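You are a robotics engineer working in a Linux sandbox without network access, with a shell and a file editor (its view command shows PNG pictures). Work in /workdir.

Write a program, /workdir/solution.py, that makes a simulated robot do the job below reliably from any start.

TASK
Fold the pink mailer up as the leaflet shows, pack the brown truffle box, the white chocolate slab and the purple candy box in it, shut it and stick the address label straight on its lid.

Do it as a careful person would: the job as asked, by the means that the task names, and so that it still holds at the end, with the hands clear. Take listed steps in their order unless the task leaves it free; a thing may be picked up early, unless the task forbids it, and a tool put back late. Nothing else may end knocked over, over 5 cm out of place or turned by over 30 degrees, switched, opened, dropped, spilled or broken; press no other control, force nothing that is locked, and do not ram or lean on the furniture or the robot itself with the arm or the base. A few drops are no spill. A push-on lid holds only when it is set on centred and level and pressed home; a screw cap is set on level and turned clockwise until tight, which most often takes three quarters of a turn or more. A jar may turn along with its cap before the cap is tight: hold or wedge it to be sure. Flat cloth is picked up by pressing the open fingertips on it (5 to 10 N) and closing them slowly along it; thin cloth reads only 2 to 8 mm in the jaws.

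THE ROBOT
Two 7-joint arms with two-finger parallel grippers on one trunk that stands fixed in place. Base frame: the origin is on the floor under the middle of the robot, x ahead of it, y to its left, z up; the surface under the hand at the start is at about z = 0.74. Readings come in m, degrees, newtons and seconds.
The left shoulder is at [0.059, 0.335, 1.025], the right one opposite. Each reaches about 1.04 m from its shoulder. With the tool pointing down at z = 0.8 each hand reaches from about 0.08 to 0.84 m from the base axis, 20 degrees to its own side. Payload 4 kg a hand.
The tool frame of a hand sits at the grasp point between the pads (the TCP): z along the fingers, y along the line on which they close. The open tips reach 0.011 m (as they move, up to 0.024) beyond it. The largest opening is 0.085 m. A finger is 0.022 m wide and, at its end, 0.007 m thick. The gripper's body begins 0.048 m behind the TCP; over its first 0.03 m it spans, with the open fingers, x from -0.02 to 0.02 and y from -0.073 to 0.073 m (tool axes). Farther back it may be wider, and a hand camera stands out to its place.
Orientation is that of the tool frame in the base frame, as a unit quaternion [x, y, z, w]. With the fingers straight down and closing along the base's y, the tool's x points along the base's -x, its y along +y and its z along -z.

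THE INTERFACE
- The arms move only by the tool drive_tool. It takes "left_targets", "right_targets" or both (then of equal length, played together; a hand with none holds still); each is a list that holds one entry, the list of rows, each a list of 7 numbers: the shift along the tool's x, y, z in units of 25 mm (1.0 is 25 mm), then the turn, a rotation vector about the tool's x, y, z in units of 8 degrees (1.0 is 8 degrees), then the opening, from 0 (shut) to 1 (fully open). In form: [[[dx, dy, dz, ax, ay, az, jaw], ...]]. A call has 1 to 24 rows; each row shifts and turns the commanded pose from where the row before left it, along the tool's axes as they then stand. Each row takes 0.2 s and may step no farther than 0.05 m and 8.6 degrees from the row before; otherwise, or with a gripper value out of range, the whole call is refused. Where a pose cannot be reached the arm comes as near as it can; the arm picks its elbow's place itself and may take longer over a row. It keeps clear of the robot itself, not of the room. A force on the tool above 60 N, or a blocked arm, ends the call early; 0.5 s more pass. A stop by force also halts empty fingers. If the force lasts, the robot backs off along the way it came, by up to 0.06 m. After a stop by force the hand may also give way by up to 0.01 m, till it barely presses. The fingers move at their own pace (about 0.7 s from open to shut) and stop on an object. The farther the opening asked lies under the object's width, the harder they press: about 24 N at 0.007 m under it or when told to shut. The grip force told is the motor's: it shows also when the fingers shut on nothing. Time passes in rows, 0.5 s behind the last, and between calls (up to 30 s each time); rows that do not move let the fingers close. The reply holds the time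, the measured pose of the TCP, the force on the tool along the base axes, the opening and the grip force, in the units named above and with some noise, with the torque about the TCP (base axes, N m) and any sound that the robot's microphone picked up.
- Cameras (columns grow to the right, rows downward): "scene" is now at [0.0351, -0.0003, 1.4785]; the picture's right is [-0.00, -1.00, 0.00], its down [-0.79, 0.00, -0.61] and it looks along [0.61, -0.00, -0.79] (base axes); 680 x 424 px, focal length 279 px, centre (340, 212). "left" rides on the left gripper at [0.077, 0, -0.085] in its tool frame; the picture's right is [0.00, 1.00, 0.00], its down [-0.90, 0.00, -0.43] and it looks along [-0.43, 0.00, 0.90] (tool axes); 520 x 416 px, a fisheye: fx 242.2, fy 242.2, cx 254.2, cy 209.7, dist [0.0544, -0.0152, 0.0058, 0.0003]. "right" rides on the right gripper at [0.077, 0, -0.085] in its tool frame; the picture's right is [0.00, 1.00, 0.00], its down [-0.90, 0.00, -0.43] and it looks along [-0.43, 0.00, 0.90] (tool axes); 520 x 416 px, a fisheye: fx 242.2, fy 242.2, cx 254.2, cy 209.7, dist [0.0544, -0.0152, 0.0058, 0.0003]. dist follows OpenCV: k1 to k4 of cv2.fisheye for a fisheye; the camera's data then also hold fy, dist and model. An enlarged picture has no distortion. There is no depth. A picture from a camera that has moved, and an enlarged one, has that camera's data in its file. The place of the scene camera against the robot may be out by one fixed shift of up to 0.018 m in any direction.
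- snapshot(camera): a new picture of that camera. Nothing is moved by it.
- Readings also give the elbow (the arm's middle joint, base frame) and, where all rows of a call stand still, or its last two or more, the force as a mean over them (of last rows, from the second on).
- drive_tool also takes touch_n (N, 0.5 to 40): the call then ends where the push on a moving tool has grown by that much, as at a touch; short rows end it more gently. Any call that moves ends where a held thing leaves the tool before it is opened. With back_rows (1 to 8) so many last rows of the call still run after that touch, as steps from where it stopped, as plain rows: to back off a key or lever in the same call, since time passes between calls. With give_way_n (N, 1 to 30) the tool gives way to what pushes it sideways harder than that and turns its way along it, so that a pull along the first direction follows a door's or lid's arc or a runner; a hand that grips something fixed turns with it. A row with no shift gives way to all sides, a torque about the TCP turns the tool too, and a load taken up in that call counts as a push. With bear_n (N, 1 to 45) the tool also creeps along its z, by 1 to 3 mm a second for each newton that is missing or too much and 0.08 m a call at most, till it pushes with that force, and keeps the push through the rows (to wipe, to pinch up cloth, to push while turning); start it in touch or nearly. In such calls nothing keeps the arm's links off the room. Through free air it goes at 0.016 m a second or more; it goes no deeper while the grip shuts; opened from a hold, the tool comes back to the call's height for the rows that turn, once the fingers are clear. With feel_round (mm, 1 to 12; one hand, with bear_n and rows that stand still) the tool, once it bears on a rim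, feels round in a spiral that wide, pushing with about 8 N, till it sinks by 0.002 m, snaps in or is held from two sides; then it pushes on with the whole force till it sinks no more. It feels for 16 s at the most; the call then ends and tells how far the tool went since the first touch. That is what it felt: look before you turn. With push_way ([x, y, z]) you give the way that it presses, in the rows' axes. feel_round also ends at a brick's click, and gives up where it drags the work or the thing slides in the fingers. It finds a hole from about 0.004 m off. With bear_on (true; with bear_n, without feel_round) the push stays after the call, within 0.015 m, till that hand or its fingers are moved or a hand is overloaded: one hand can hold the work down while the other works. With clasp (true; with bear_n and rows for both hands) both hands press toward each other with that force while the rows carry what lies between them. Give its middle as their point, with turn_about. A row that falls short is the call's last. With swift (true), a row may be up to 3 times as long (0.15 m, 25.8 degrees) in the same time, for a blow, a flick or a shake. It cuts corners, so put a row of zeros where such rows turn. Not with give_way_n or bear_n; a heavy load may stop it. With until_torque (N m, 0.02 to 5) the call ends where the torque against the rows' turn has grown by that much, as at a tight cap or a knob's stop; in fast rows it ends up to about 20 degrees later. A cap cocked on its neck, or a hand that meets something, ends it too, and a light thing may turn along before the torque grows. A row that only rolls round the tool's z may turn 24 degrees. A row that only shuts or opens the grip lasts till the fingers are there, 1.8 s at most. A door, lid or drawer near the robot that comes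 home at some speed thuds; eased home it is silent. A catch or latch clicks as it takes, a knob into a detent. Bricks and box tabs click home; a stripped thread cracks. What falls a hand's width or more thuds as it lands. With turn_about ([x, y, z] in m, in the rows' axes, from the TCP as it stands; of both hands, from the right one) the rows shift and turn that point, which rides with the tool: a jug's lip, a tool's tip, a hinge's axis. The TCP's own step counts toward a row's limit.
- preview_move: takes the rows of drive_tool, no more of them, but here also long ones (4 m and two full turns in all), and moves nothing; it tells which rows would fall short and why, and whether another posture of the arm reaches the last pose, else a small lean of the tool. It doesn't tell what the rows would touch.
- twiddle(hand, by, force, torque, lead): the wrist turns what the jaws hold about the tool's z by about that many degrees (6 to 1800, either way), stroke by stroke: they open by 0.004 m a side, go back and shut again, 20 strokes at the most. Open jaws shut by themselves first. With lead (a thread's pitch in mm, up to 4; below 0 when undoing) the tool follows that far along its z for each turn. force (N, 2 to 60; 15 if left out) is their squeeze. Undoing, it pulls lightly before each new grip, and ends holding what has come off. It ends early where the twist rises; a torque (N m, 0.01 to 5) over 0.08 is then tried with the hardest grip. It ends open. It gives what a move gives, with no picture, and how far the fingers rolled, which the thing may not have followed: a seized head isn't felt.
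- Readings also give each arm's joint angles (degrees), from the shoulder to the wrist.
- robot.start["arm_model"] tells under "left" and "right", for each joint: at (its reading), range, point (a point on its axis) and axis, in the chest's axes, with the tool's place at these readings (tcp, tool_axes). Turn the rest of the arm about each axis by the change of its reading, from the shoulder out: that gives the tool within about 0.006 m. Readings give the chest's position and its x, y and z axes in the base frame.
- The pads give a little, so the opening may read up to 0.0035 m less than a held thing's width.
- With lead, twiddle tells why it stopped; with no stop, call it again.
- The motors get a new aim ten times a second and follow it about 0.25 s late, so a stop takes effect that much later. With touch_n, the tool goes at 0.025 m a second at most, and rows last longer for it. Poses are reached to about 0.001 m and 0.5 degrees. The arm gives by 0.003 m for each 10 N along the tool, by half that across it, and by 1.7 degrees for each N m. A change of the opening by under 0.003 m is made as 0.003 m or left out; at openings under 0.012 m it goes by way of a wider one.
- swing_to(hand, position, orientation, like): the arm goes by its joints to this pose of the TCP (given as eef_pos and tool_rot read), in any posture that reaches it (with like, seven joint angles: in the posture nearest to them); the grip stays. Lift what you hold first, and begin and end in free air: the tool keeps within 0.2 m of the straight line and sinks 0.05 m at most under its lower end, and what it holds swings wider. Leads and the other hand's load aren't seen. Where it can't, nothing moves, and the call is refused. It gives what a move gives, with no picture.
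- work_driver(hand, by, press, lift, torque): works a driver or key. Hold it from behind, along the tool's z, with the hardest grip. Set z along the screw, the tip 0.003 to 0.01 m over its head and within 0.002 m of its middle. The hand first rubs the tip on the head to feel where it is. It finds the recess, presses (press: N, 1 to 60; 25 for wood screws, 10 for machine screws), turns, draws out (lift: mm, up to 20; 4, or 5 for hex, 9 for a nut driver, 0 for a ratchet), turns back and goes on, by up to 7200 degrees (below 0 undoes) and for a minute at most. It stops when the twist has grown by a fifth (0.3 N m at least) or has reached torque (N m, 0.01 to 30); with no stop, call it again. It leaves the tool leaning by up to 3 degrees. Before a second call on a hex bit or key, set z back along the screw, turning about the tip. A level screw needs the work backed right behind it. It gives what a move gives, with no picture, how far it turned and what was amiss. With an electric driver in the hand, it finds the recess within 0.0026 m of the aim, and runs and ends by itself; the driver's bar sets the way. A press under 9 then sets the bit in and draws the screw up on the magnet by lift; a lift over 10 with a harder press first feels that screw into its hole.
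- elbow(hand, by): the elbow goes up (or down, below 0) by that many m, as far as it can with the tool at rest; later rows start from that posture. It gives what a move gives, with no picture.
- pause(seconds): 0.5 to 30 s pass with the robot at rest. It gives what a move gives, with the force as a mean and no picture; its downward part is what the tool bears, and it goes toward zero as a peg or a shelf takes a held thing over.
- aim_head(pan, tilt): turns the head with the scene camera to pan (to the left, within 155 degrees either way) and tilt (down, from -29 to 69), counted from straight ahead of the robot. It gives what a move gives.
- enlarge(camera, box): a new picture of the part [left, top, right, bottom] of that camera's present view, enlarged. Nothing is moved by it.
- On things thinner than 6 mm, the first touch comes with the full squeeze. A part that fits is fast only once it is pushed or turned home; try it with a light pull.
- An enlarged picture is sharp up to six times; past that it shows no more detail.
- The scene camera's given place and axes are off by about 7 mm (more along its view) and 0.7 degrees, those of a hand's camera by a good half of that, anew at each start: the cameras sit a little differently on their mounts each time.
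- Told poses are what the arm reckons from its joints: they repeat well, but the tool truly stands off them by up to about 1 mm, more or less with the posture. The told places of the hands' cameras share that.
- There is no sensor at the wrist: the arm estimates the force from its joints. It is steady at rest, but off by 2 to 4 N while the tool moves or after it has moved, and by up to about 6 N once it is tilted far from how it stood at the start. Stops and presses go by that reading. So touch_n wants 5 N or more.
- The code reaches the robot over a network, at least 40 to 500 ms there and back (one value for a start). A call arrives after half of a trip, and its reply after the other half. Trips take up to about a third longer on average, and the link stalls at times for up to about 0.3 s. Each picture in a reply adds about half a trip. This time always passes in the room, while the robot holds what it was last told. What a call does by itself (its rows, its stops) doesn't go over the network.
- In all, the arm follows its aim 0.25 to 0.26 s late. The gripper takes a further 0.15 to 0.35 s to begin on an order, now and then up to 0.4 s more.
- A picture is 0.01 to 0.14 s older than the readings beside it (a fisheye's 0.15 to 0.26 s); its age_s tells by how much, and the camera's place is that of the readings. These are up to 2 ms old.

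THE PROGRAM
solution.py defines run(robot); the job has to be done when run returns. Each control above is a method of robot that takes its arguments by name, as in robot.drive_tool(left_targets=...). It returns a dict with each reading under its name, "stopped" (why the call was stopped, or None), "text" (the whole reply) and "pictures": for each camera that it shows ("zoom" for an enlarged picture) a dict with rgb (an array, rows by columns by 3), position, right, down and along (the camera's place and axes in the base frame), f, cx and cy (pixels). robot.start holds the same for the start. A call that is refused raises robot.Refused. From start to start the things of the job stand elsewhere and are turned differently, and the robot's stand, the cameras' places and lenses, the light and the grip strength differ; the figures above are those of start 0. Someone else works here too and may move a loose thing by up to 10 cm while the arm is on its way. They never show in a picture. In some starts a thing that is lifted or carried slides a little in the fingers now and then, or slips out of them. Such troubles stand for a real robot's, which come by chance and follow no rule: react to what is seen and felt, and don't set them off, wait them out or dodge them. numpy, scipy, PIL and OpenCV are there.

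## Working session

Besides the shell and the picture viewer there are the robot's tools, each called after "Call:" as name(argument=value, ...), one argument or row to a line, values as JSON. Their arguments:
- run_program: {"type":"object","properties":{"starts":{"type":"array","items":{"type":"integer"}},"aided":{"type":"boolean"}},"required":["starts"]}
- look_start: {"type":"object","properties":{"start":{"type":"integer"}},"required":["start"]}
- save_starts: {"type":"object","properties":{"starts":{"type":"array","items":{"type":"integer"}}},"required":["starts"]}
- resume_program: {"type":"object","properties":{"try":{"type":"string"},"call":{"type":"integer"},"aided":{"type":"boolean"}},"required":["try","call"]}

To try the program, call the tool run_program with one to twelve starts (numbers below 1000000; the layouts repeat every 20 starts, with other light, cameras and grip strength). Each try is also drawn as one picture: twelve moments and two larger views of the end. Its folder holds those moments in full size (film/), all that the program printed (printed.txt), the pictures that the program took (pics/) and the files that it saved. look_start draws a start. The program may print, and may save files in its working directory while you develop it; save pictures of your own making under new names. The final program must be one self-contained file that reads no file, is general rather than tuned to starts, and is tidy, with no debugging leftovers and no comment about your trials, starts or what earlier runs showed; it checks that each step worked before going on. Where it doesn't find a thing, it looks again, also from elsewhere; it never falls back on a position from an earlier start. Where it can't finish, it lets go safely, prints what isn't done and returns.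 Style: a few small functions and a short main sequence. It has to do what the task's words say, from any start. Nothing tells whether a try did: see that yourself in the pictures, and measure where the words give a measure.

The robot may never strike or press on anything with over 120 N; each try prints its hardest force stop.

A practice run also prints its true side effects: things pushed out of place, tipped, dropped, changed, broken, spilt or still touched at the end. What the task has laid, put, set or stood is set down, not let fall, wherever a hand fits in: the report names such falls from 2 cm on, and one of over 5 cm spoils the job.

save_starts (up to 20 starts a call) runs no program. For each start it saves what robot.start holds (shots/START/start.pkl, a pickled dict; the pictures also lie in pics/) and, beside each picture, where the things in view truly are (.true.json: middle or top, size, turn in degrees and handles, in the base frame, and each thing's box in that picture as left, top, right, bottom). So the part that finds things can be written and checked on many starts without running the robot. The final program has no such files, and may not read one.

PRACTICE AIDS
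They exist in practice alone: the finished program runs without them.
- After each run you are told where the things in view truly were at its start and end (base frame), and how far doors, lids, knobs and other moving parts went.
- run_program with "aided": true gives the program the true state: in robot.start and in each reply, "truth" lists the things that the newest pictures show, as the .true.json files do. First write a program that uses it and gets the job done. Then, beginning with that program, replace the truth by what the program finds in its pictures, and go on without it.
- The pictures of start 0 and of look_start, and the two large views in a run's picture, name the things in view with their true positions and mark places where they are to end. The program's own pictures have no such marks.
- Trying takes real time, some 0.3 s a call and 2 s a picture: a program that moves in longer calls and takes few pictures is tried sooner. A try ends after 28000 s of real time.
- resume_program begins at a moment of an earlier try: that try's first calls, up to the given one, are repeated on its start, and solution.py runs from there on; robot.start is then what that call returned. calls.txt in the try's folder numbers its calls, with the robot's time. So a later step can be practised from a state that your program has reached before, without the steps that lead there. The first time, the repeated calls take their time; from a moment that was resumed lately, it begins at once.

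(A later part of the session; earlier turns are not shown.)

```bash
cd /workdir && cat src/b_fold.py
```

```text
# The mailer's frame: origin under the middle of its floor, x toward the lid, y to the left.
CARD = 0.003
HALF_X, HALF_Y = 0.0565, 0.093        # hinges round the floor
WALL, BACK, LID, FLAP = 0.0625, 0.0635, 0.109, 0.056
OUTER, RIM, INNER = 0.063, 0.007, 0.061
EAR_Y, WING_Y = 0.090, 0.082
SCOOP = 0.05                          # opening while one finger works on an edge

HOME = Frame((0, 0, 0), 0)

# Room that the card, and a hand at work on it, take on the board: rectangles (x0, y0, x1, y1).
BLANK = [(-0.1, -0.14, 0.116, 0.14), (-0.057, -0.227, 0.057, 0.227), (0.12, -0.135, 0.21, 0.135),
         (0.2, -0.078, 0.285, 0.078)]
FLAP_ROOM = BLANK + [(0.28, 0.03, 0.335, 0.06), (-0.16, -0.12, -0.1, 0.0)]
SIDE_ROOM = {"left": [(-0.057, -0.227, 0.057, 0.227), (-0.035, 0.2, -0.005, 0.278), (-0.11, 0.09, 0.11, 0.19),
                      (0.03, -0.24, 0.13, -0.09)],
             "right": [(-0.057, -0.227, 0.057, 0.1), (-0.05, -0.36, 0.01, -0.2), (-0.11, -0.31, 0.13, -0.09)]}


class Hinge(Frame):
    """A level crease: x runs out along the flat panel; lean is outward, roll is +-90 (jaws across it)."""

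    def __init__(self, box, x, y, outward, roll):
        super().__init__(box.point(x, y, CARD / 2), box.yaw + outward)
        self.roll = roll

    def at(self, xz, lean, width, spot=(0, 0, TIP)):
        return self.pose((xz[0], 0, xz[1]), attitude(self.roll, lean), width, spot)

    def pad(self, xz, lean, depth=0.0, width=SCOOP, finger=1):
        """The pad of the outer finger (or the inner one, -1) at xz, that far up from its tip."""
        return self.at(xz, lean, width, (0, -finger * np.sign(self.roll) * width / 2, finger_reach(width) - depth))

    def pinch(self, angle, radius=0.03, width=0.0, base=(0, 0)):
        return self.at(base + polar(radius, angle), 90 - angle, width)

    def behind(self, angle, lean, gap=0.0, radius=0.05):
        """The shut fingertip against the outside of the panel, when that stands at this angle."""
        back, up = (np.interp(angle, [90, 170], ends) for ends in ([0.0075, 0.002], [0.005, 0.001]))
        return self.at(polar(radius, angle) + polar(back + gap, angle - 90), lean, 0, (0, 0, TIP - up))


def polar(radius, deg):
    return radius * unit(deg)[:2]


def stay(pose, seconds):
    return [pose] * round(seconds / 0.2)


def fly(arms, ways):
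    """Quick moves through free air."""
    return arms.move({hand: [*way, way[-1]] for hand, way in ways.items()}, step=0.1, swift=True)


def raised(pose, by):
    return (pose[0] + (0, 0, by), *pose[1:])


def parked(hand):
    side = SIDE[hand]
    return vec(0.52, 0.40 * side, 0.97), attitude(135 * side), None


def pressing(pose):
    """The rows that bring a shut fingertip down on the card and load it."""
    return [raised(pose, z) for z in (0.012, 0.002, -0.008)]


def let_go(arms, hand, back=0.045):
    return [*stay((None, None, 0.03), 0.8), arms.backed(hand, back)]


def roomy(scene, shape, x, y, yaw, turns=(0,), poses=()):
    """The place near a wanted one where a shape keeps clear of the things about and the hands reach their poses."""
    things, shape = scene.obstacles(), np.array(shape)

    def cost(box):
        local = box.local(things)[:, None, :2]
        clear = np.maximum(shape[:, :2] - local, local - shape[:, 2:]).max(axis=2).min()
        short = sum(strain(hand, box.point(*wrist_at(pose))) + 3 * max(0, scene.middle[0] - 0.212 - box.point(*pose[0])[0])
                    + max(0, box.point(*wrist_at(pose))[0] - scene.middle[0] - 0.2)
                    for hand, pose in poses)
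        return np.linalg.norm(box.origin[:2] - (x, y)) + 0.002 * abs(box.yaw - yaw) + 4 * short - 12 * min(clear, 0.012)
    shifts = np.arange(-0.1, 0.101, 0.01)
    return min((Frame((x + dx, y + dy, scene.top), yaw + by) for dx in shifts for dy in shifts for by in turns), key=cost)


def way_to(scene, shape, box, goal):
    """Places by which the card slides and turns to a goal."""
    count = int(abs(goal.yaw - box.yaw) / 15) + 2
    return [roomy(scene, shape, *(box.origin + t * (goal.origin - box.origin))[:2], box.yaw + t * (goal.yaw - box.yaw))
            for t in np.arange(1, count) / count] + [goal]


def lift_edge(arms, hand, hinge, length, push, hold=None):
    """Pushes on a flat panel's edge and takes it up by friction, which leaves it bent up."""
    floor, reach = -CARD / 2 - 0.001, length - push
    start = hinge.pad((length + 0.007, floor), 8)
    arms.move({hand: [raised(start, z) for z in (0.009, 0.003, 0)], **({other(hand): pressing(hold)} if hold else {})})
    arms.go(hand, hinge.pad((reach, floor), 8),
            *[hinge.pad(polar(reach, t) * (1, 1.05) - (0, CARD / 2), 8) for t in (5, 10, 16, 23, 30, 37, 44, 51)], step=0.007)
    arms.log("lift")  #dev


def scoop(arms, hand, hinge, length, angle):
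    """Gets a finger under a lifted panel, raises it to an angle and pinches it."""
    lean = max(90 - angle - 2, 20)
    under = [hinge.pad(polar(length - 0.0025, t), max(min(lean, 78 - t), 90 - angle - 2), np.interp(t, [20, 70], [0.014, 0.026]))
             for t in np.linspace(20, angle - 12, 2 + (angle > 60) * 3)]
    arms.go(hand, hinge.pad((length - 0.011, 0.044), 14), hinge.pad((length + 0.008, 0.028), (14 + lean) / 2),
            hinge.pad((length + 0.005, 0.006), lean), *under,
            hinge.pinch(angle, length - 0.028, 0.02), *stay(hinge.pinch(angle, length - 0.028), 0.6), step=0.02)
    arms.log("pinch")  #dev
    return arms.width(hand) > 0.0015


def take_edge(arms, hand, hinge, length, push, angle, what, hold=None):
    """Takes a flat panel up by its edge into a pinch, while the other hand holds the card down."""
    start = hinge.pad((length + 0.007, 0), 8)
    for more in (0, 0.004, 0.007):
        fly(arms, {hand: [raised(start, 0.07), raised(start, 0.03)], **({other(hand): [raised(hold, 0.02)]} if hold and not more else {})})
        lift_edge(arms, hand, hinge, length, push + more, None if more else hold)
        if scoop(arms, hand, hinge, length, angle):
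            return
        arms.go(hand, arms.backed(hand, 0.05, SCOOP))
    raise Failed("no hold on " + what)


def side_hold(box, x, y):
    """The right hand's shut tip on the near side panel, leaning out, and toward the lid if it is short of room."""
    poses = [box.pose((x, y, 0), attitude(-90, lean, toward), 0) for lean, toward in ((26, 90), (28, 70), (31, 55))]
    return min(poses, key=lambda pose: strain("right", wrist_at(pose)))


def swung_lid(box, wall, lid, flap):
    """The hand that pinches the flap, for angles of the back wall, the lid and the flap."""
    return Hinge(box, HALF_X, 0.05, 0, 90).pinch(wall + lid + flap, FLAP - 0.028, 0, polar(BACK, wall) + polar(LID, wall + lid))


def turn_blank(arms, scene, box):
    """Raises the front wall, and by it turns the blank till its lid lies to the left."""
    box = Frame(box.origin, 90 + wrap(box.yaw - 90))
    hand = min(HANDS[::-1], key=lambda hand: strain(hand, wrist_at(Hinge(box, -HALF_X, 0, 180, 90).pad((WALL, 0), 20)))
               + 0.01 * (hand == "right" and not -20 < box.yaw < 120))
    roll = min((-90, 90), key=lambda roll: max(abs(yaw + 180 + roll - 360 * (hand == "right" or roll > 0) - 150 * SIDE[hand])
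                                               for yaw in (box.yaw, 90)))
    holder, y = other(hand), 0.03 * SIDE[hand]
    toward = box.yaw + np.clip(wrap(90 * SIDE[holder] - box.yaw), -90, 90)
    hold = box.point(0.01, y, 0) + 0.01 * unit(toward), attitude(toward, 47, toward), 0
    hinge = Hinge(box, -HALF_X, y, 180, roll)
    start = hinge.pad((WALL + 0.007, 0), 8)
    arms.expect("FW LFE RFE")  #dev
    fly(arms, {holder: [raised(hold, 0.12)], hand: [raised(start, 0.15)]})
    take_edge(arms, hand, hinge, WALL, 0.011, 76, "the front wall", hold)
    fly(arms, {holder: [arms.backed(holder, 0.06), parked(holder)]})
    poses = [("left", swung_lid(HOME, 92, 10, -2)), ("right", HOME.pose((-0.015, 0.15, 0), attitude(-90, 28, 70))),
             ("right", front_grip(HOME, 62, 0, 0.06)), (hand, Hinge(HOME, -HALF_X, y, 180, roll).pinch(88))]
    goal = roomy(scene, FLAP_ROOM, 0.55, scene.middle[1] - 0.06, 90, (-30, -20, -10, 0, 10, 20), poses)
    places = way_to(scene, BLANK, box, goal)
    arms.expect_none(places, BLANK)  #dev

    def pinch(place, angle):
        return Hinge(place, -HALF_X, y, 180, roll).pinch(angle, WALL - 0.028)
    arms.go(hand, pinch(box, 104), *[pinch(place, 104) for place in places], *stay(pinch(goal, 104), 2.6 - 0.4 * len(places)),
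            pinch(goal, 88), *stay((None, None, 0.03), 0.8), raised(pinch(goal, 88)[:2] + (0.03,), 0.06), step=0.03)
    arms.log("turned")  #dev
    return Frame(goal.point(0.015, 0, 0), goal.yaw)


def raise_back(arms, box):
    """Takes the lid up by its flap, then creases the back wall so far over that it stays upright."""
    y, hold = 0.05, side_hold(box, -0.015, 0.15)
    flap, back = Hinge(box, HALF_X + BACK + LID, y, 0, 90), Hinge(box, HALF_X, y, 0, 90)
    start = flap.pad((FLAP + 0.007, 0), 8)
    arms.expect("TF L BW LLW RLW LBE RBE", FW=60)  #dev
    fly(arms, {"right": [raised(hold, 0.10)], "left": [raised(start, 0.12)]})
    take_edge(arms, "left", flap, FLAP, 0.012, 48, "the flap", hold)
    arms.go("left", *[swung_lid(box, 92 * t, 10 * min(1, 4 * t), 48 - 50 * t) for t in np.linspace(0, 1, 13)[1:]],
            *stay(swung_lid(box, 92, 10, -2), 2.0))
    arms.log("swing")  #dev
    arms.sweep((60,75,92), "right")  #dev
    arms.go("left", *[swung_lid(box, wall, 10, 0) for wall in (82, 73, 64)], *stay((None, None, 0.03), 0.8))
    arms.expect("", BW=56, TF=10)  #dev
    fly(arms, {"left": [arms.backed("left", 0.05), back.at((0.23, 0.2), 45, 0), back.at((0.17, 0.095), 63, 0)]})
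    arms.log("rest1")  #dev

    def behind(angle, gap=0.0):
        return back.behind(angle, np.interp(angle, [60, 90, 140, 170], [64, 52, 26, 10]), gap, np.interp(angle, [70, 125], [0.059, 0.05]))
    arms.sweep(range(60, 171, 10), "right")  #dev
    arms.go("left", behind(55, 0.01), *[behind(t) for t in (*range(60, 140, 10), *range(140, 169, 4))])
    arms.log("peak")  #dev
    peak = 178
    arms.go("left", *[behind(t) for t in np.linspace(168, peak, 7)], *stay(behind(peak), 3.4))
    arms.log("held")  #dev
    arms.go("left", *[behind(t) for t in np.linspace(peak, 90, 7)[1:]], back.at((0.08, 0.08), 50, 0))
    arms.log("rest")  #dev
    arms.expect("", BW=90, L=0, FW=50, LBE=-42, RBE=-42)  #dev


def front_grip(box, angle=90, width=0.0, back=0.0):
    """The right hand on the front wall, on its own side of the notch and leaning to that side."""
    R = turn((0, 1, 0), angle - 90) @ attitude(-90, 23, -90)
    x, z = polar(0.038, angle)
    return box.pose(vec(-HALF_X - x, -0.048, z + CARD / 2) - back * R[:, 2], R, width)


def side_grip(box, hand="left", width=0.0, x=-0.025, z=0.026, lean=12):
    """A hand astride the double wall on its side."""
    return box.pose((x, SIDE[hand] * (HALF_Y - RIM / 2), z), attitude(0, lean, 180), width)


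def slide_for(arms, scene, box, worker, grip):
    """Slides the box in one hand's grip to where the other hand has room to work."""
    side, hand = SIDE[worker], other(worker)
    poses = [(hand, grip(HOME)), (worker, HOME.pose((0.02, 0.06 * side, 0.02), attitude(0, 34, 145 * side))),
             (worker, HOME.pose((-0.09, 0.12 * side, 0.02), attitude(0, 20, 90 * side))),
             (worker, HOME.pose((-0.02, 0.08 * side, 0.1), attitude(0, 14, -90 * side))), (worker, side_grip(HOME, worker, 0, 0.03, 0.02, 40))]
    goal = roomy(scene, SIDE_ROOM[worker], 0.45, scene.middle[1] + 0.04 - 0.045 * side, 3 * side, (0, 9 * side, -6 * side), poses)
    shape = BLANK[:2] if worker == "left" else SIDE_ROOM[worker][:1]
    places = way_to(scene, shape, box, goal)
    arms.expect_none(places, shape)  #dev
    arms.go(hand, *[grip(place) for place in places], raised(grip(goal), -0.009), step=0.03)
    arms.log("carried")  #dev
    return goal


def take_front(arms, scene, box):
    """Pinches the front wall, stands it up and turns the box by it till the lid is at the far side."""
    fly(arms, {"left": [box.pose((0.24, 0.06, 0.16), attitude(90, 25, 0), 0)],
               "right": [arms.backed("right", 0.07), *[front_grip(box, 62, 0.04, back) for back in (0.08, 0.045)]]})
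    arms.settle("left", parked("left"))
    arms.expect("FW")  #dev
    arms.go("right", front_grip(box, 62, 0.04), *stay(front_grip(box, 62), 1.0))
    arms.log("pinch")  #dev
    if not 0.0015 < arms.width("right") < 0.005:
        raise Failed("no hold on the front wall")
    return slide_for(arms, scene, box, "left", front_grip)


def take_side(arms, scene, box):
    """Takes the box over by its finished left wall and makes room for the right hand."""
    arms.expect("FW LOW LWT LIW LFE LBE RFE RBE")  #dev
    arms.go("left", *stay(side_grip(box), 0.8))
    arms.log("astride")  #dev
    if not 0.007 < arms.width("left") < 0.013:
        raise Failed("no hold on the left wall")
    release(arms, box, "right")
    return slide_for(arms, scene, box, "right", side_grip)


def release(arms, box, hand):
    """Opens a hand that holds a wall and takes it up and out to its side."""
    side = SIDE[hand]
    arms.expect("FW LFE LBE RFE RBE LOW LWT LIW ROW RWT RIW")  #dev
    arms.go(hand, arms.shifted(hand, (0, 0, 0.009)), *stay((None, None, 0.025), 0.6), arms.backed(hand, 0.04), arms.backed(hand, 0.085))
    fly(arms, {hand: [box.pose((-0.04, 0.18 * side, 0.13), attitude(20 * side, 20, 100 * side), 0)]})


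def fold_ears(arms, box, hand):
    """Turns in the two ears on a hand's side, each so far that it springs back to a right angle."""
    side = SIDE[hand]

    def behind(end, angle):
        along, across = turn((0, 0, end * side), angle) @ (0, side, 0), turn((0, 0, end * side), angle) @ (end, 0, 0)
        c, s = np.abs(unit(angle)[:2])
        p = vec(end * HALF_X, side * EAR_Y, 0.023) + np.interp(angle, [30, 80], [0.043, 0.038]) * along + (CARD / 2 + 0.011 * c + 0.0065 * s) * across
        lean, toward = (np.interp(angle, [70, 110, 160], v) for v in ([44, 38, 34], [92, 125, 145])) if end > 0 else (20, 90)
        return box.pose(p, attitude(12 * side, lean, toward * side), 0, (0, 0, TIP - 0.004))

    def at(x, y, z, lean, toward=90, roll=12):
        return box.pose((x, y * side, z), attitude(roll * side, lean, toward * side), 0)
    c = hand[0].upper()  #dev
    arms.expect("FW")  #dev
    fly(arms, {hand: [at(0.04, 0.2, 0.14, 30, 90, 25), at(0.115, 0.16, 0.1, 40, 85, 12)]})
    arms.go(hand, at(0.115, 0.125, 0.065, 43, 85), at(0.115, 0.11, 0.022, 43, 85))
    arms.expect(f"FW {c}BE")  #dev
    arms.go(hand, *[behind(1, t) for t in np.linspace(-20, 172, 10)])
    arms.log("ear", [hand])  #dev
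    arms.go(hand, *stay(behind(1, 168), 2.6), *[behind(1, t) for t in (120, 90, 60)], at(0, 0.16, 0.045, 25), at(-0.1, 0.165, 0.035, 20))
    arms.expect(f"FW {c}FE", **{c + "BE": 88})  #dev
    arms.go(hand, *[behind(-1, t) for t in np.linspace(-35, 160, 10)])
    arms.log("ear", [hand])  #dev
    arms.go(hand, *stay(behind(-1, 160), 2.2), *[behind(-1, t) for t in (120, 90, 60)], at(0, 0.15, 0.05, 22))
    arms.expect("FW", **{c + "FE": 88})  #dev
    arms.log("eared", [hand])  #dev


def side_hinge(box, hand, y=HALF_Y):
    side = SIDE[hand]
    return Hinge(box, -0.02, side * y, 90 * side, -90 * side)


def raise_side(arms, box, hand):
    """Takes a side panel up by its edge and creases its outer wall."""
    inner, outer = side_hinge(box, hand, HALF_Y + OUTER + RIM), side_hinge(box, hand)
    c = hand[0].upper()  #dev
    arms.expect(f"FW {c}IW {c}WT {c}OW")  #dev
    take_edge(arms, hand, inner, INNER, 0.009, 48, "a side wall")

    def swung(wall, panel):
        return outer.pinch(panel, INNER - 0.028, 0, polar(OUTER + RIM - 0.004 * min(1, wall / 30), wall))
    arms.go(hand, *[swung(t, np.interp(t, [0, 45, 90], [48, 82, 94])) for t in np.linspace(0, 88, 11)[1:]],
            *stay(swung(88, 94), 1.0), swung(75, 86), swung(60, 76), *stay((None, None, 0.03), 0.8))
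    arms.log("up", [hand])  #dev
    arms.go(hand, arms.backed(hand, 0.045))
    arms.expect(f"FW {c}IW", **{c + "OW": 45, c + "IW": 18})  #dev


def roll_side(arms, box, hand):
    """Rolls a raised side wall over the ears and squeezes it; tells whether it lies double."""
    outer = side_hinge(box, hand)
    c = hand[0].upper()  #dev
    arms.go(hand, outer.at((0.1, 0.14), 20, 0), outer.at((0.12, 0.07), 45, 0), outer.behind(35, 52, 0.008))
    arms.expect(f"FW {c}IW {c}WT {c}OW {c}FE")  #dev

    def inner_pad(*way):
        return [outer.pad((x, z), lean, 0, width, -1) for x, z, lean, width in way]
    arms.go(hand, *[outer.behind(t, np.interp(t, [40, 90], [52, 20])) for t in (45, 55, 65, 75, 85, 90)],
            *inner_pad((0.007, 0.06, 22, 0.012), (0.007, 0.066, 22, 0.03), (0.007, 0.072, 22, 0.045), (0.007, 0.076, 22, 0.05),
                       (0.007, 0.078, 22, 0.05)))
    arms.log("outer", [hand])  #dev
    arms.go(hand, *inner_pad((-0.008, 0.088, 26, 0.05), (-0.025, 0.088, 30, 0.05), (-0.038, 0.076, 30, 0.05),
                             (-0.042, 0.062, 22, 0.049), (-0.041, 0.044, 13, 0.045), (-0.036, 0.027, 5, 0.039),
                             (-0.032, 0.014, 0, 0.035)), step=0.01)
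    arms.log("down", [hand])  #dev
    for start in (0.035, 0.026, 0.022):
        # the fingers rise as they shut, which lifts the tabs over the floor
        arms.go(hand, *[outer.at((0.002 - max(width, 0.011) / 2, z), 0, width) for width, z in
                        zip(np.linspace(start, 0, 7), np.linspace(0.014, 0.028, 7))], outer.at((-RIM / 2, 0.028), 0, 0),
                *stay(outer.at((-RIM / 2, 0.021), 0, 0), 0.4))
        arms.log("squeeze", [hand])  #dev
        if arms.width(hand) < 0.012:
            return True
        arms.go(hand, *stay((None, None, 0.028), 0.6), outer.at((-0.012, 0.014), 0, 0.028))
    return False


def latch_side(arms, box, hand):
    """Guides the rolled wall between the fingers and presses on its rim with the palm; tells whether its tabs click."""
    def leant(z, width):
        return side_grip(box, hand, width, 0.03, z, 40)
    c = hand[0].upper()  #dev
    arms.expect(f"FW {c}IW {c}WT {c}OW {c}FE {c}BE", **{c + "OW": 90, c + "IW": 90, c + "WT": 90})  #dev
    clicks = arms.clicks
    arms.go(hand, *stay((None, None, 0.015), 0.4), side_grip(box, hand, 0.015, 0.005, 0.026, 20))
    for width in (0.0095, 0.0088, 0.0099, 0.008):
        arms.go(hand, *stay(leant(0.028, 0.015), 0.6), *stay(leant(0.026, width), 0.8),
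                *[leant(z, width) for z in (0.016, 0.01, 0.004, -0.001, -0.006, -0.006)])
        arms.log("palm", [hand])  #dev
        arms.clicks += arms.fake  #dev
        if arms.clicks > clicks:
            break
    arms.go(hand, leant(0.01, width), *stay(leant(0.024, 0.025), 0.4), side_grip(box, hand, 0.025))
    return arms.clicks > clicks


def fold_side(arms, scene, box, hand):
    fold_ears(arms, box, hand)
    box = scene.find_box(box)
    raise_side(arms, box, hand)
    for attempt in range(2):
        box = scene.find_box(box)
        if roll_side(arms, box, hand) and latch_side(arms, box, hand):
            return box
        arms.go(hand, *stay((None, None, 0.03), 0.6), arms.shifted(hand, (0, 0, 0.09)))
    raise Failed("a side wall did not lock")


def fold_box(arms, scene):
    box = turn_blank(arms, scene, scene.find_box())
    fly(arms, {"left": [viewing("left", box.point(0.1, 0, 0), box.yaw + 90, 0.34)], "right": [parked("right")]})
    box = scene.find_box(box, "turned")
    raise_back(arms, box)
    box = fold_side(arms, scene, scene.find_box(take_front(arms, scene, scene.find_box(box))), "left")
    box = fold_side(arms, scene, scene.find_box(take_side(arms, scene, box)), "right")
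    release(arms, box, "right")
    fly(arms, {"right": [parked("right")]})
    goal = Frame((0.47, scene.middle[1], scene.top), 0)
    arms.go("left", side_grip(box), side_grip(goal), step=0.03)
    box = scene.find_box(goal)
    release(arms, box, "left")
    return box
```

```bash
cd /workdir && cat src/c_pack.py src/d_shut.py src/e_label.py; cat dev/e7_ok.py; cat dev/e5.py
```

```text
# What is packed: size, and where it comes to lie across the mailer.
ITEMS = {"brown truffle box": ((0.09, 0.04, 0.019), -0.053), "white chocolate slab": ((0.085, 0.04, 0.016), 0.053),
         "purple candy box": ((0.06, 0.042, 0.019), 0.0)}
ITEM_X = 0.005
GRIP_Z = 0.008                        # height of the fingertips' middle over the underside of a held item


def item_grip(item, lean, width, up=0.0):
    return item.pose((0, 0, GRIP_Z + up), attitude(0, lean, 180), width, (0, 0, finger_reach(0.04)))


def beside(box, width=None):
    """Where the left hand passes between the items and the open mailer."""
    return box.pose((-0.01, 0.22, 0.15), attitude(0, 5, 180), width)


def choose_grip(box, item):
    """The way round and the lean in which an item is easy to take, with the camera clear of the raised lid."""
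    def cost(choice):
        pose = item_grip(*choice, 0)
        x, y, _ = box.local(pose[0] + pose[1] @ (0.08, 0, -0.125))
        clear = np.hypot(max(abs(x - 0.07) - 0.02, 0), max(abs(y) - 0.135, 0))
        roll = split_attitude("left", pose[1])[1]
        return (10 * strain("left", wrist_at(raised(pose, 0.06)), 0.36, 0.66) + 10 * max(0, 0.07 - clear) + 0.004 * choice[1]
                + 0.0005 * abs(roll) + 0.03 * max(-10 - roll, roll - 240, 0))
    return min(((Frame(item.origin, item.yaw + flip), lean) for flip in (0, 180) for lean in (14, 21, 28)), key=cost)


def take_item(arms, scene, box, name):
    """Picks an item up across its width; gives the hand's lean."""
    width = ITEMS[name][0][1]
    item, lean = choose_grip(box, scene.find_item(name))
    fly(arms, {"left": [beside(box, OPEN), item_grip(item, lean, OPEN, 0.12)]})
    arms.keep("left", "item%d" % list(ITEMS).index(name))  #dev
    item = scene.find_item(name, item)
    arms.ignore(name)  #dev
    arms.go("left", *[item_grip(item, lean, width + 0.012, up) for up in (0.04, 0.015, 0)], *stay((None, None, width - 0.008), 0.8))
    arms.log("took", ["left"])  #dev
    arms.go("left", item_grip(item, lean, None, 0.02), item_grip(item, lean, None, 0.12), carrying=True)
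    return lean


def put_item(arms, box, name, lean):
    """Sets the held item down on the mailer's floor and pushes it to its place."""
    (_, width, _), y = ITEMS[name]
    side = np.sign(y)
    spot = Frame(box.point(ITEM_X, 0.018 * side, CARD), box.yaw)
    arms.go("left", beside(box), box.pose((-0.02, 0.1, 0.13), attitude(0, lean, 180)), item_grip(spot, lean, None, 0.09), carrying=True)
    arms.keep("left", "held%d" % list(ITEMS).index(name))  #dev
    arms.go("left", *[item_grip(spot, lean, None, up) for up in (0.05, 0.015, 0.004, -0.001)], carrying=True)
    arms.log("set", ["left"])  #dev
    arms.go("left", *stay((None, None, width + 0.007), 0.8), item_grip(spot, lean, None, 0.03))
    if side:
        def finger(y, z):
            return box.pose((ITEM_X, y, z), attitude(0, 14, 180), 0)
        arms.go("left", *stay(finger(-0.018 * side, 0.04), 0.6), finger(-0.018 * side, 0.009))
        arms.go("left", finger(y - side * (width / 2 + 0.0075), 0.009), finger(0.01 * side, 0.012), step=0.012)
    arms.go("left", item_grip(spot, 14, None, 0.08), box.pose((-0.02, 0.04, 0.14), attitude(0, 14, 180)))
    arms.items()  #dev


def pack(arms, scene, box):
    for name in ITEMS:
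        lean = take_item(arms, scene, box, name)
        box = scene.find_box(box)
        put_item(arms, box, name, lean)
    return box


class Lid(Frame):
    """The lid, tilted forward from upright: z runs up it from its hinge, x out of its outer face."""

    def __init__(self, box, tilt):
        super().__init__(box.point(HALF_X + 0.001, 0, BACK + CARD / 2), box.yaw)
        self.R = self.R @ turn((0, 1, 0), -tilt)

    def flap_grip(self, width, back=0.0):
        R = turn((0, 1, 0), -10) @ attitude(-90, 22, -90)
        return self.pose(vec(-0.0035, 0, LID + 0.02) - back * R[:, 2], R, width)

    def wing(self, hand, angle, width=0.0, gap=0.0):
        """The front finger's tip against the outside of a wing that stands at this angle."""
        side = SIDE[hand]
        out, forward = polar(np.interp(angle, [100, 180], [0.04, 0.026]), angle) + polar(CARD / 2 + gap, angle - 90)
        spot = (0.011, side * (width / 2 + np.interp(angle, [80, 100], [0.0065, 0])), finger_reach(width))
        return self.pose((-forward, side * (WING_Y + out), 0.077), attitude(90 * side, 60, 90 * side), width, spot)

    def clamp(self, width=0.0, back=0.0):
        """The left hand round the lid and its folded wing."""
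        R = attitude(90, 60, 90)
        return self.pose(vec(-max(width - CARD, 0.002) / 2, WING_Y - 0.018, 0.068) - back * R[:, 2], R, width)

    def flap(self, angle, lean, radius=0.04, gap=0.0):
        """The right hand's shut tip against the outside of the flap; its wrist leans forward from the lid's plane."""
        up, forward = polar(radius, angle) + polar(CARD / 2 + gap, angle - 90)
        edge = np.interp(angle - lean, [75, 105], [0.011, -0.011])
        return self.pose((-forward, 0.042, LID + up), turn((0, 1, 0), -lean) @ attitude(0, 6, -90), 0, (edge, 0, TIP))

    def top(self, gap):
        """The right hand's shut tip on the lid, near its free edge."""
        return self.point(CARD / 2, -0.005, 0.09) + (0, 0, gap + 0.002), attitude(self.yaw, 8, self.yaw - 90), 0


def take_lid(arms, box):
    """Folds the left wing flat onto the lid and holds both, while the right hand steadies the flap."""
    lid = Lid(box, 0)
    arms.expect("", FW=90, BW=90, L=0, TF=10, **{c + k: 90 for c in "LR" for k in ("OW", "WT", "IW", "FE", "BE")})  #dev
    fly(arms, {"left": [box.pose((-0.02, 0.2, 0.19), attitude(50, 35, 90), 0.05), box.pose((0.06, 0.215, 0.17), attitude(85, 55, 90)), box.pose((0.095, 0.175, 0.155), attitude(90, 60, 90))],
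               "right": [lid.flap_grip(0.04, 0.12), lid.flap_grip(0.04, 0.06)]})
    arms.expect("TF")  #dev
    arms.move({"left": [lid.wing("left", 0, 0.05, 0.012)], "right": [lid.flap_grip(0.04), *stay(lid.flap_grip(0), 1.0), raised(lid.flap_grip(0), -0.006)]})
    arms.log("flap")  #dev
    arms.expect("TF LLW L")  #dev
    arms.go("left", *[lid.wing("left", t, 0.05) for t in (0, 15, 30, 45)])
    arms.log("w45")  #dev
    arms.go("left", *[lid.wing("left", t, 0.05) for t in (60, 75, 90, 105)])
    arms.log("w105")  #dev
    arms.go("left", *[lid.wing("left", t, w) for t, w in ((120, 0.042), (132, 0.034), (144, 0.026), (156, 0.018))], *stay(lid.clamp(), 1.0),
            raised(lid.clamp(), -0.006))
    arms.log("clamped")  #dev
    arms.go("right", lid.flap_grip(0), *stay((None, None, 0.03), 0.6), lid.flap_grip(0.03, 0.055))
    arms.log("let go")  #dev


def shut_lid(arms, box):
    lid = Lid(box, 0)
    arms.expect("LLW L", LLW=180)  #dev
    fly(arms, {"right": [lid.flap_grip(0, 0.06), raised(lid.flap(-10, 0, 0.045, 0.004), 0.025)]})
    arms.expect("LLW L TF")  #dev
    arms.go("right", *[lid.flap(t, np.interp(t, [60, 110], [0, 10]), 0.045)
                       for t in (-10, 10, 25, 40, 55, 70, 85, 100, 110, 110, 110, 110, 85, 60, 35)])
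    arms.log("frest")  #dev
    arms.expect("LLW L", TF=55)  #dev
    fly(arms, {"right": [box.pose((0.05, -0.06, 0.26), attitude(-60, 30, -90), 0), box.pose((0.085, -0.175, 0.165), attitude(-90, 60, -90), 0)]})
    arms.expect("LLW L RLW")  #dev
    arms.go("right", lid.wing("right", 0, 0, 0.012), *[lid.wing("right", t) for t in (0, 15, 30, 45)])
    arms.log("r45")  #dev
    arms.go("right", *[lid.wing("right", t) for t in (60, 75, 90, 105, 112)])
    arms.log("r112")  #dev
    arms.expect("LLW L RLW TF")  #dev
    arms.move({"left": [Lid(box, t).clamp() for t in range(0, 49, 6)], "right": [Lid(box, t).wing("right", 101) for t in range(0, 49, 6)]})
    arms.log("lowered")  #dev
    arms.expect("LLW L RLW", L=48, RLW=90, TF=55)  #dev
    lid = Lid(box, 48)
    arms.go("right", lid.wing("right", 90, 0, 0.015), lid.wing("right", 80, 0, 0.025))
    fly(arms, {"right": [box.pose((-0.03, -0.11, 0.17), attitude(-50, 30, -90), 0), raised(lid.flap(40, -32), 0.025)]})
    arms.log("at flap")  #dev
    arms.expect("LLW L RLW TF")  #dev
    arms.go("right", *[lid.flap(t, -28, r) for t, r in ((40, 0.04), (55, 0.04), (70, 0.04), (85, 0.038), (100, 0.036), (110, 0.034), (120, 0.032))])
    arms.log("f120")  #dev
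    arms.move({"left": [Lid(box, t).clamp() for t in (54, 60, 65, 69)],
               "right": [Lid(box, t).flap(a, 18 - t, r) for t, a, r in ((54, 120, 0.031), (60, 120, 0.029), (65, 117, 0.026), (69, 112, 0.022))]})
    arms.log("in")  #dev
    lid = Lid(box, 68)
    arms.go("right", lid.flap(100, -52, 0.016, 0.004), raised(lid.flap(100, -56, 0.016, 0.004), 0.035), lid.top(0.02), lid.top(0.003), lid.top(0))
    arms.log("on top")  #dev
    arms.go("left", *stay(lid.clamp(0.012), 0.6), *[lid.clamp(0.012, back) for back in (0.008, 0.016, 0.024, 0.032, 0.05)])
    arms.log("out")  #dev
    arms.go("left", box.pose((-0.02, 0.14, 0.12), attitude(60, 50, 100)), box.pose((0, 0.18, 0.16), attitude(50, 25, 100)))
    arms.go("right", *[Lid(box, t).top(0) for t in (72, 76, 80)])
    arms.log("80")  #dev
    arms.go("right", *[Lid(box, t).top(0) for t in (84, 88, 90)])
    arms.log("90")  #dev
    arms.go("right", *stay(Lid(box, 90).top(-0.008), 2.0))
    arms.log("pressed")  #dev
    arms.go("right", Lid(box, 90).top(0.002), Lid(box, 90).top(0.03), Lid(box, 90).top(0.08))
    arms.log("shut")  #dev


LABEL = (0.05, 0.07)


def label_grip(label, pitch, width, back=0.0, up=0.0):
    """The right hand on the label's near right corner, reaching in from the right."""
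    R = attitude(-190, 90 - pitch, -100)
    return label.pose(vec(-0.02, -0.024, up) - back * R[:, 2], R, width)
def lab(a,tag,F):
    t=a.T['address label']; a.out('  label',tag,'t%.0f'%a.read['clock'],np.round(F.local(t['centre'])*1000,1),'yaw',wrap(t['yaw']+90-F.yaw),'tilt',t.get('tilt'),t.get('foot_top_z'),'address label' in a.now,'R',np.round(F.local(a.tip('right'))*1000),np.round(a.force('right')),'w%.1f'%(a.width('right')*1000),'feeder',a.T['label feeder']['centre'])
def run(robot):
    a=Dev(robot); sc=TrueScene(a)
    if a.fake:
        for h in HANDS: a.settle(h,parked(h))
        robot.off|=set(ITEMS_T); a.box=Frame((0.47,sc.middle[1],ZB),0)
        fly(a,{'left':[viewing('left',a.box.point(0,0,.03),10,.27)]})
    box=a.box
    a.expect("", FW=90, BW=90, L=0, TF=12, **{c + k: 90 for c in "LR" for k in ("OW", "WT", "IW", "FE", "BE")})
    f=lambda y,z,w=0: box.pose((.0,y,z),attitude(0,20,-150),w)
    a.go('left',*stay(f(.03,.15),.8),f(.052,.06),f(.056,.03),f(.056,.016)); a.log('on slab')
    a.go('left',f(.034,.016),f(.034,.05),f(.03,.15),step=.015); a.items(); a.log('dragged')
    box=a.setM()
    take_lid(a,box)
    shut_lid(a,box); a.expect('',L=90,TF=90,LLW=90,RLW=90); box=a.setM()
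    L=Frame((*a.T['address label']['centre'][:2],.8235),0); a.ignore('address label')
    fly(a,{'right':[raised(label_grip(L,50,.02,.05),.1),label_grip(L,10,.02,.05)]})
    a.go('right',label_grip(L,10,.02,.02),label_grip(L,10,.02)); lab(a,'round',L); a.see(at=box.local(L.origin),r=.1)
    a.go('right',*stay(label_grip(L,10,0),1.0)); lab(a,'pinched',L)
    for d in ((-.003,0,.005),(-.01,0,.012),(-.02,0,.025),(-.03,0,.05)):
        a.go('right',label_grip(Frame(L.point(*d),0),10,0),step=.01); lab(a,str(d),L)
        if d[2] in (.012,.05): a.see(at=box.local(L.point(*d)),r=.1)
    G=Frame(box.point(.002,-.018,.0668),box.yaw); a.expect('L')
    a.go('right',label_grip(G,28,0,0,.06),step=.03); lab(a,'over',G); a.see(at=(0,-.02,.09),r=.12)
    for up in (.03,.018,.009):
        a.go('right',label_grip(G,28,0,0,up),step=.01); lab(a,'up%.3f'%up,G)
    a.see(at=(0,-.02,.07),r=.12)
    f=lambda x,y,z: G.pose((x,y,z),attitude(0,22,90),0)
    a.go('left',f(0,.024,.06),f(0,.024,.012),f(0,.024,-.004)); lab(a,'pressed',G); a.log('pressed')
    a.go('right',*stay(label_grip(G,28,.008,0,.012),.8)); lab(a,'opened',G); a.see(at=(0,-.02,.07),r=.12)
    for b in (.008,.018,.04):
        a.go('right',G.pose((-.02,-.024-b,.012),attitude(-190,62,-100)),step=.006); lab(a,'back%.3f'%b,G)
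    a.see(at=(0,-.02,.07),r=.12)
    a.go('right',G.pose((-.02,-.15,.08),attitude(-180,40,-90)))
    a.go('left',f(0,-.03,-.004),f(0,-.03,.03),step=.01); lab(a,'wiped',G)
    fly(a,{'left':[viewing('left',box.point(0,0,.06),box.yaw+10,.2)]}); a.keep('left','labelled'); lab(a,'end',G); a.log('end')
    a.see(at=(0,-.02,.07),r=.12)
def survey(a):
    for h in HANDS: a.settle(h,parked(h))
    a.keep('scene','scene')
    fly(a,{'left':[viewing('left',vec(.53,-0.03,ZB),180,.38)]}); a.keep('left','wide')
    for h in ('left','right','scene'):
        if not a.fake and not all(n in a.T for n in (*ITEMS_T,'address label')): a.snap(h)
    sc=TrueScene(a); box=a.setM()
    fly(a,{'left':[viewing('left',box.point(.06,0,0),20,.33)]}); a.keep('left','blank')
    return sc
def run(robot):
    a=Dev(robot); sc=survey(a)
    try:
        box=fold_box(a,sc); a.log('end'); a.expect('')
        fly(a,{'left':[viewing('left',box.point(0,0,.03),box.yaw+10,.27)]}); a.keep('left','open'); a.log('open')
        box=pack(a,sc,box)
        fly(a,{'left':[viewing('left',box.point(0,0,.03),box.yaw+10,.27)]}); a.keep('left','packed'); a.log('packed'); a.items()
    except Failed as e:
        print('FAILED',e)
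```

```bash
cd /workdir && cat dev/dbg.py; cat mk.sh; cat lg.sh; cat dev/aim.py
```

```text
# ---------------- development helpers (truth) ----------------
ZB=0.748; RESUME=None; VARIANTS={}
ITEMS_T=('brown truffle box','white chocolate slab','purple candy box')
def _proj(c,P):
    d=np.asarray(P,float)-c['position']; z=d@c['along']
    return np.stack([c['cx']+c['f']*(d@c['right'])/z,c['cy']+c['f']*(d@c['down'])/z],-1)
class Dev(Arms):
    def __init__(s,robot):
        s.T={}; s.fake=type(robot).__name__=='Fake'; s.ang={}; s.tr(robot.start); super().__init__(robot)
        if RESUME and not s.fake:
            for h,(p,q,w) in RESUME.items(): s.aim[h]=(vec(*p),Rotation.from_quat(q).as_matrix(),w)
        r=robot.snapshot(camera='scene'); s.tr(r); s.cam=r['pictures']['scene']; s.setM()
        s.key=tuple(np.round(s.T['brown truffle box']['centre'][:2],2)) if 'brown truffle box' in s.T else None
    def variant(s,**k):
        (n,v),=k.items(); v=VARIANTS.get(s.key,{}).get(n,v); print('variant',n,v); return v
    def note(s,r):
        super().note(r); s.tr(r)
        if s.fake: return r
        open('aims.txt','a').write(repr((round(r['clock'],1),{h:(p.round(5).tolist(),Rotation.from_matrix(R).as_quat().round(6).tolist(),float(w)) for h,(p,R,w) in s.aim.items()}))+'\n')
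        open('joints.txt','a').write('%.1f %s %s\n'%(r['clock'],np.round(r['left_joint angles']).astype(int).tolist(),np.round(r['right_joint angles']).astype(int).tolist()))
        notes=[l for l in r['text'].split('\n') if l and not l.startswith(('stops so far','clock','left_','right_','chest','head','left joints','right joints'))]
        if notes: s.out('NOTE t%.0f'%r['clock'],' | '.join(notes)[:260], [np.round(s.read[h+'_joint angles']).tolist() for h in HANDS if h+' hand out' in r['text']])
        return r
    def out(s,*a):
        if s.fake: print(*a)
        else: print(*a,file=open('log.txt','a'))
    def tr(s,r):
        s.now={t['name']:t for t in r.get('truth',[])}; s.T.update(s.now)
    def setM(s,expect=None):
        if s.fake and hasattr(s,'box'):
            s.box=expect or s.box; return s.box
        m=s.T['pink mailer']; yaw=wrap(m['yaw']+90)
        s.box=Frame((*m['centre'][:2],ZB),yaw); return s.box
    def see(s,tag='',at=(0.03,0,0.05),r=0.2):
        P=s.box.point(*at); u=_proj(s.cam,P); k=r*s.cam['f']/((P-s.cam['position'])@s.cam['along'])
        s.tr(s.robot.enlarge(camera='scene',box=[int(u[0]-k),int(u[1]-k*.7),int(u[0]+k),int(u[1]+k*.7)]))
    def keep(s,cam,tag):
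        r=s.robot.snapshot(camera=cam); s.tr(r)
        if not s.fake:
            import pickle; pickle.dump(dict(pic=r['pictures'][cam],T=dict(s.T),now=s.now,read={k:v for k,v in s.read.items() if k not in('pictures','truth')}),open(f'view_{tag}.pkl','wb'))
    def ignore(s,n):
        if s.fake: s.robot.off.add(n)
    def items(s):
        if s.fake: return
        m=s.T['pink mailer']; F=Frame(m['centre'],m['yaw']+90)
        s.out('items',[(n.split()[1],*np.round(F.local(s.T[n]['centre'])*1000).astype(int).tolist(),round(wrap(s.T[n]['yaw']-F.yaw,180)),s.T[n].get('tilt')) for n in ITEMS_T if n in s.T],'box',np.round(s.box.local(m['centre'])*1000),round(wrap(F.yaw-s.box.yaw),1))
    def snap(s,cam): s.tr(s.robot.snapshot(camera=cam))
    def log(s,tag,hands=HANDS):
        o=['%-8s'%tag,'t%.0f'%s.read['clock']]
        for h in hands:
            if np.linalg.norm(s.tip(h)-s.box.origin)<0.4: o+=[h[0],'%.0f,%.0f,%.0f'%tuple(s.box.local(s.tip(h))*1000),'F%.0f,%.0f,%.0f'%tuple(s.force(h)@s.box.R),'w%.1f'%(s.width(h)*1000)]
        m=s.now.get('pink mailer')
        if m: o+=['| d%.0f,%.0f,%.0f'%tuple(s.box.local(m['centre'])*1000),'y%.0f'%wrap(m['yaw']+90-s.box.yaw),'tilt%s'%m.get('tilt')]
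        o+=[''.join(w[0] for w in n.split()[2:]).upper()+'=%.0f'%t['now'] for n,t in sorted(s.now.items()) if 'now' in t and (abs(t['now'])>3 or 'back wall' in n)]
        l=s.now.get('pink mailer lid') or s.now.get('pink mailer left lid wing') or s.now.get('pink mailer right lid wing')
        if l and m and not any(x.startswith('BW') for x in o):
            q=Frame(m['centre'],m['yaw']+90).local(l['centre']); o+=['bw~%.0f'%np.degrees(np.arctan2(q[2],q[0]-.0565))]
        s.out(*[x for x in o if x!='tilt0'])
    def angle(s,k): return ([t['now'] for n,t in s.now.items() if 'now' in t and ''.join(w[0] for w in n.split()[2:]).upper()==k]+[0])[0]
    def expect(s,skip='',**ang):
        s.ang={**s.ang,**ang}; s.skip=skip
        if s.fake: s.robot.expect(s.box,s.ang,skip.split())
    def expect_none(s,places,shape):
        s.out('way',[(*np.round(p.origin[:2],3).tolist(),round(p.yaw)) for p in places[::max(1,len(places)-1)]])
        if s.fake: s.robot.pan={}; s.robot.slide(places,shape)
    def sweep(s,angles,hand):
        if s.fake:
            for b in angles: s.expect('TF L BW' if b>200 else '',BW=b,L=0); s.robot.check('sweep%d'%b,[hand])
            s.expect('TF L BW LLW RLW LBE RBE')
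class TrueScene:
    def __init__(s,arms):
        s.a=arms; s.top=ZB; T=arms.T
        s.middle=vec(*T['parcel board']['centre'][:2]) if 'parcel board' in T else vec(*T['address label']['centre'][:2])+(0.047,0.32)
    def obstacles(s):
        P=[(s.middle[0]+0.26,s.middle[1]+y,0) for y in np.arange(-.3,.3,.03)]; T=s.a.T
        for n in ITEMS_T:
            F=Frame(T[n]['centre'],T[n]['yaw']); P+=[F.point(x*T[n]['size'][0],y*T[n]['size'][1],0) for x in (-.5,0,.5) for y in (-.5,.5)]
        P+=[(s.middle[0]+.011+x,s.middle[1]-.32+y,0) for x in (-.06,-.03,0,.03,.06) for y in (-.06,-.03,0,.03,.06)]
        return np.array(P)
    def find_box(s,guess=None,tag=None):
        if tag: s.a.keep('left',tag)
        return s.a.setM(guess)
    def find_item(s,name,guess=None):
        t=s.a.T[name]; yaw=t['yaw'] if guess is None else guess.yaw+wrap(t['yaw']-guess.yaw,180)
        return Frame((*t['centre'][:2],ZB),yaw)
#!/bin/bash
cd /workdir; cat src/[a-e]_*.py dev/dbg.py "$@" > solution.py; python3 -c "import ast;ast.parse(open('solution.py').read())"
#!/bin/bash
cut -c1-220 runs/$1*/log.txt | sed 's/ [LR][BF]E=\(89\|90\)//g; s/ [LR]OW=\(89\|90\)//g; s/ [LR]\(IW\|WT\)=[0-9]*//g; s/ bw~[0-9]*//'
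import sys,glob
# python3 dev/aim.py <run> <call>  -> appends the commanded poses at that call to solution.py
d=sorted(glob.glob('runs/'+sys.argv[1]+'*'))[-1]
t=[float(l.split()[1]) for l in open(d+'/calls.txt') if l.split()[0]==sys.argv[2]][0]
A=[eval(l) for l in open(d+'/aims.txt')]
a=[x for x in A if x[0]<=t+0.25][-1]
open('solution.py','a').write('\nRESUME=%r\n'%a[1]); print(t,a[0])
```

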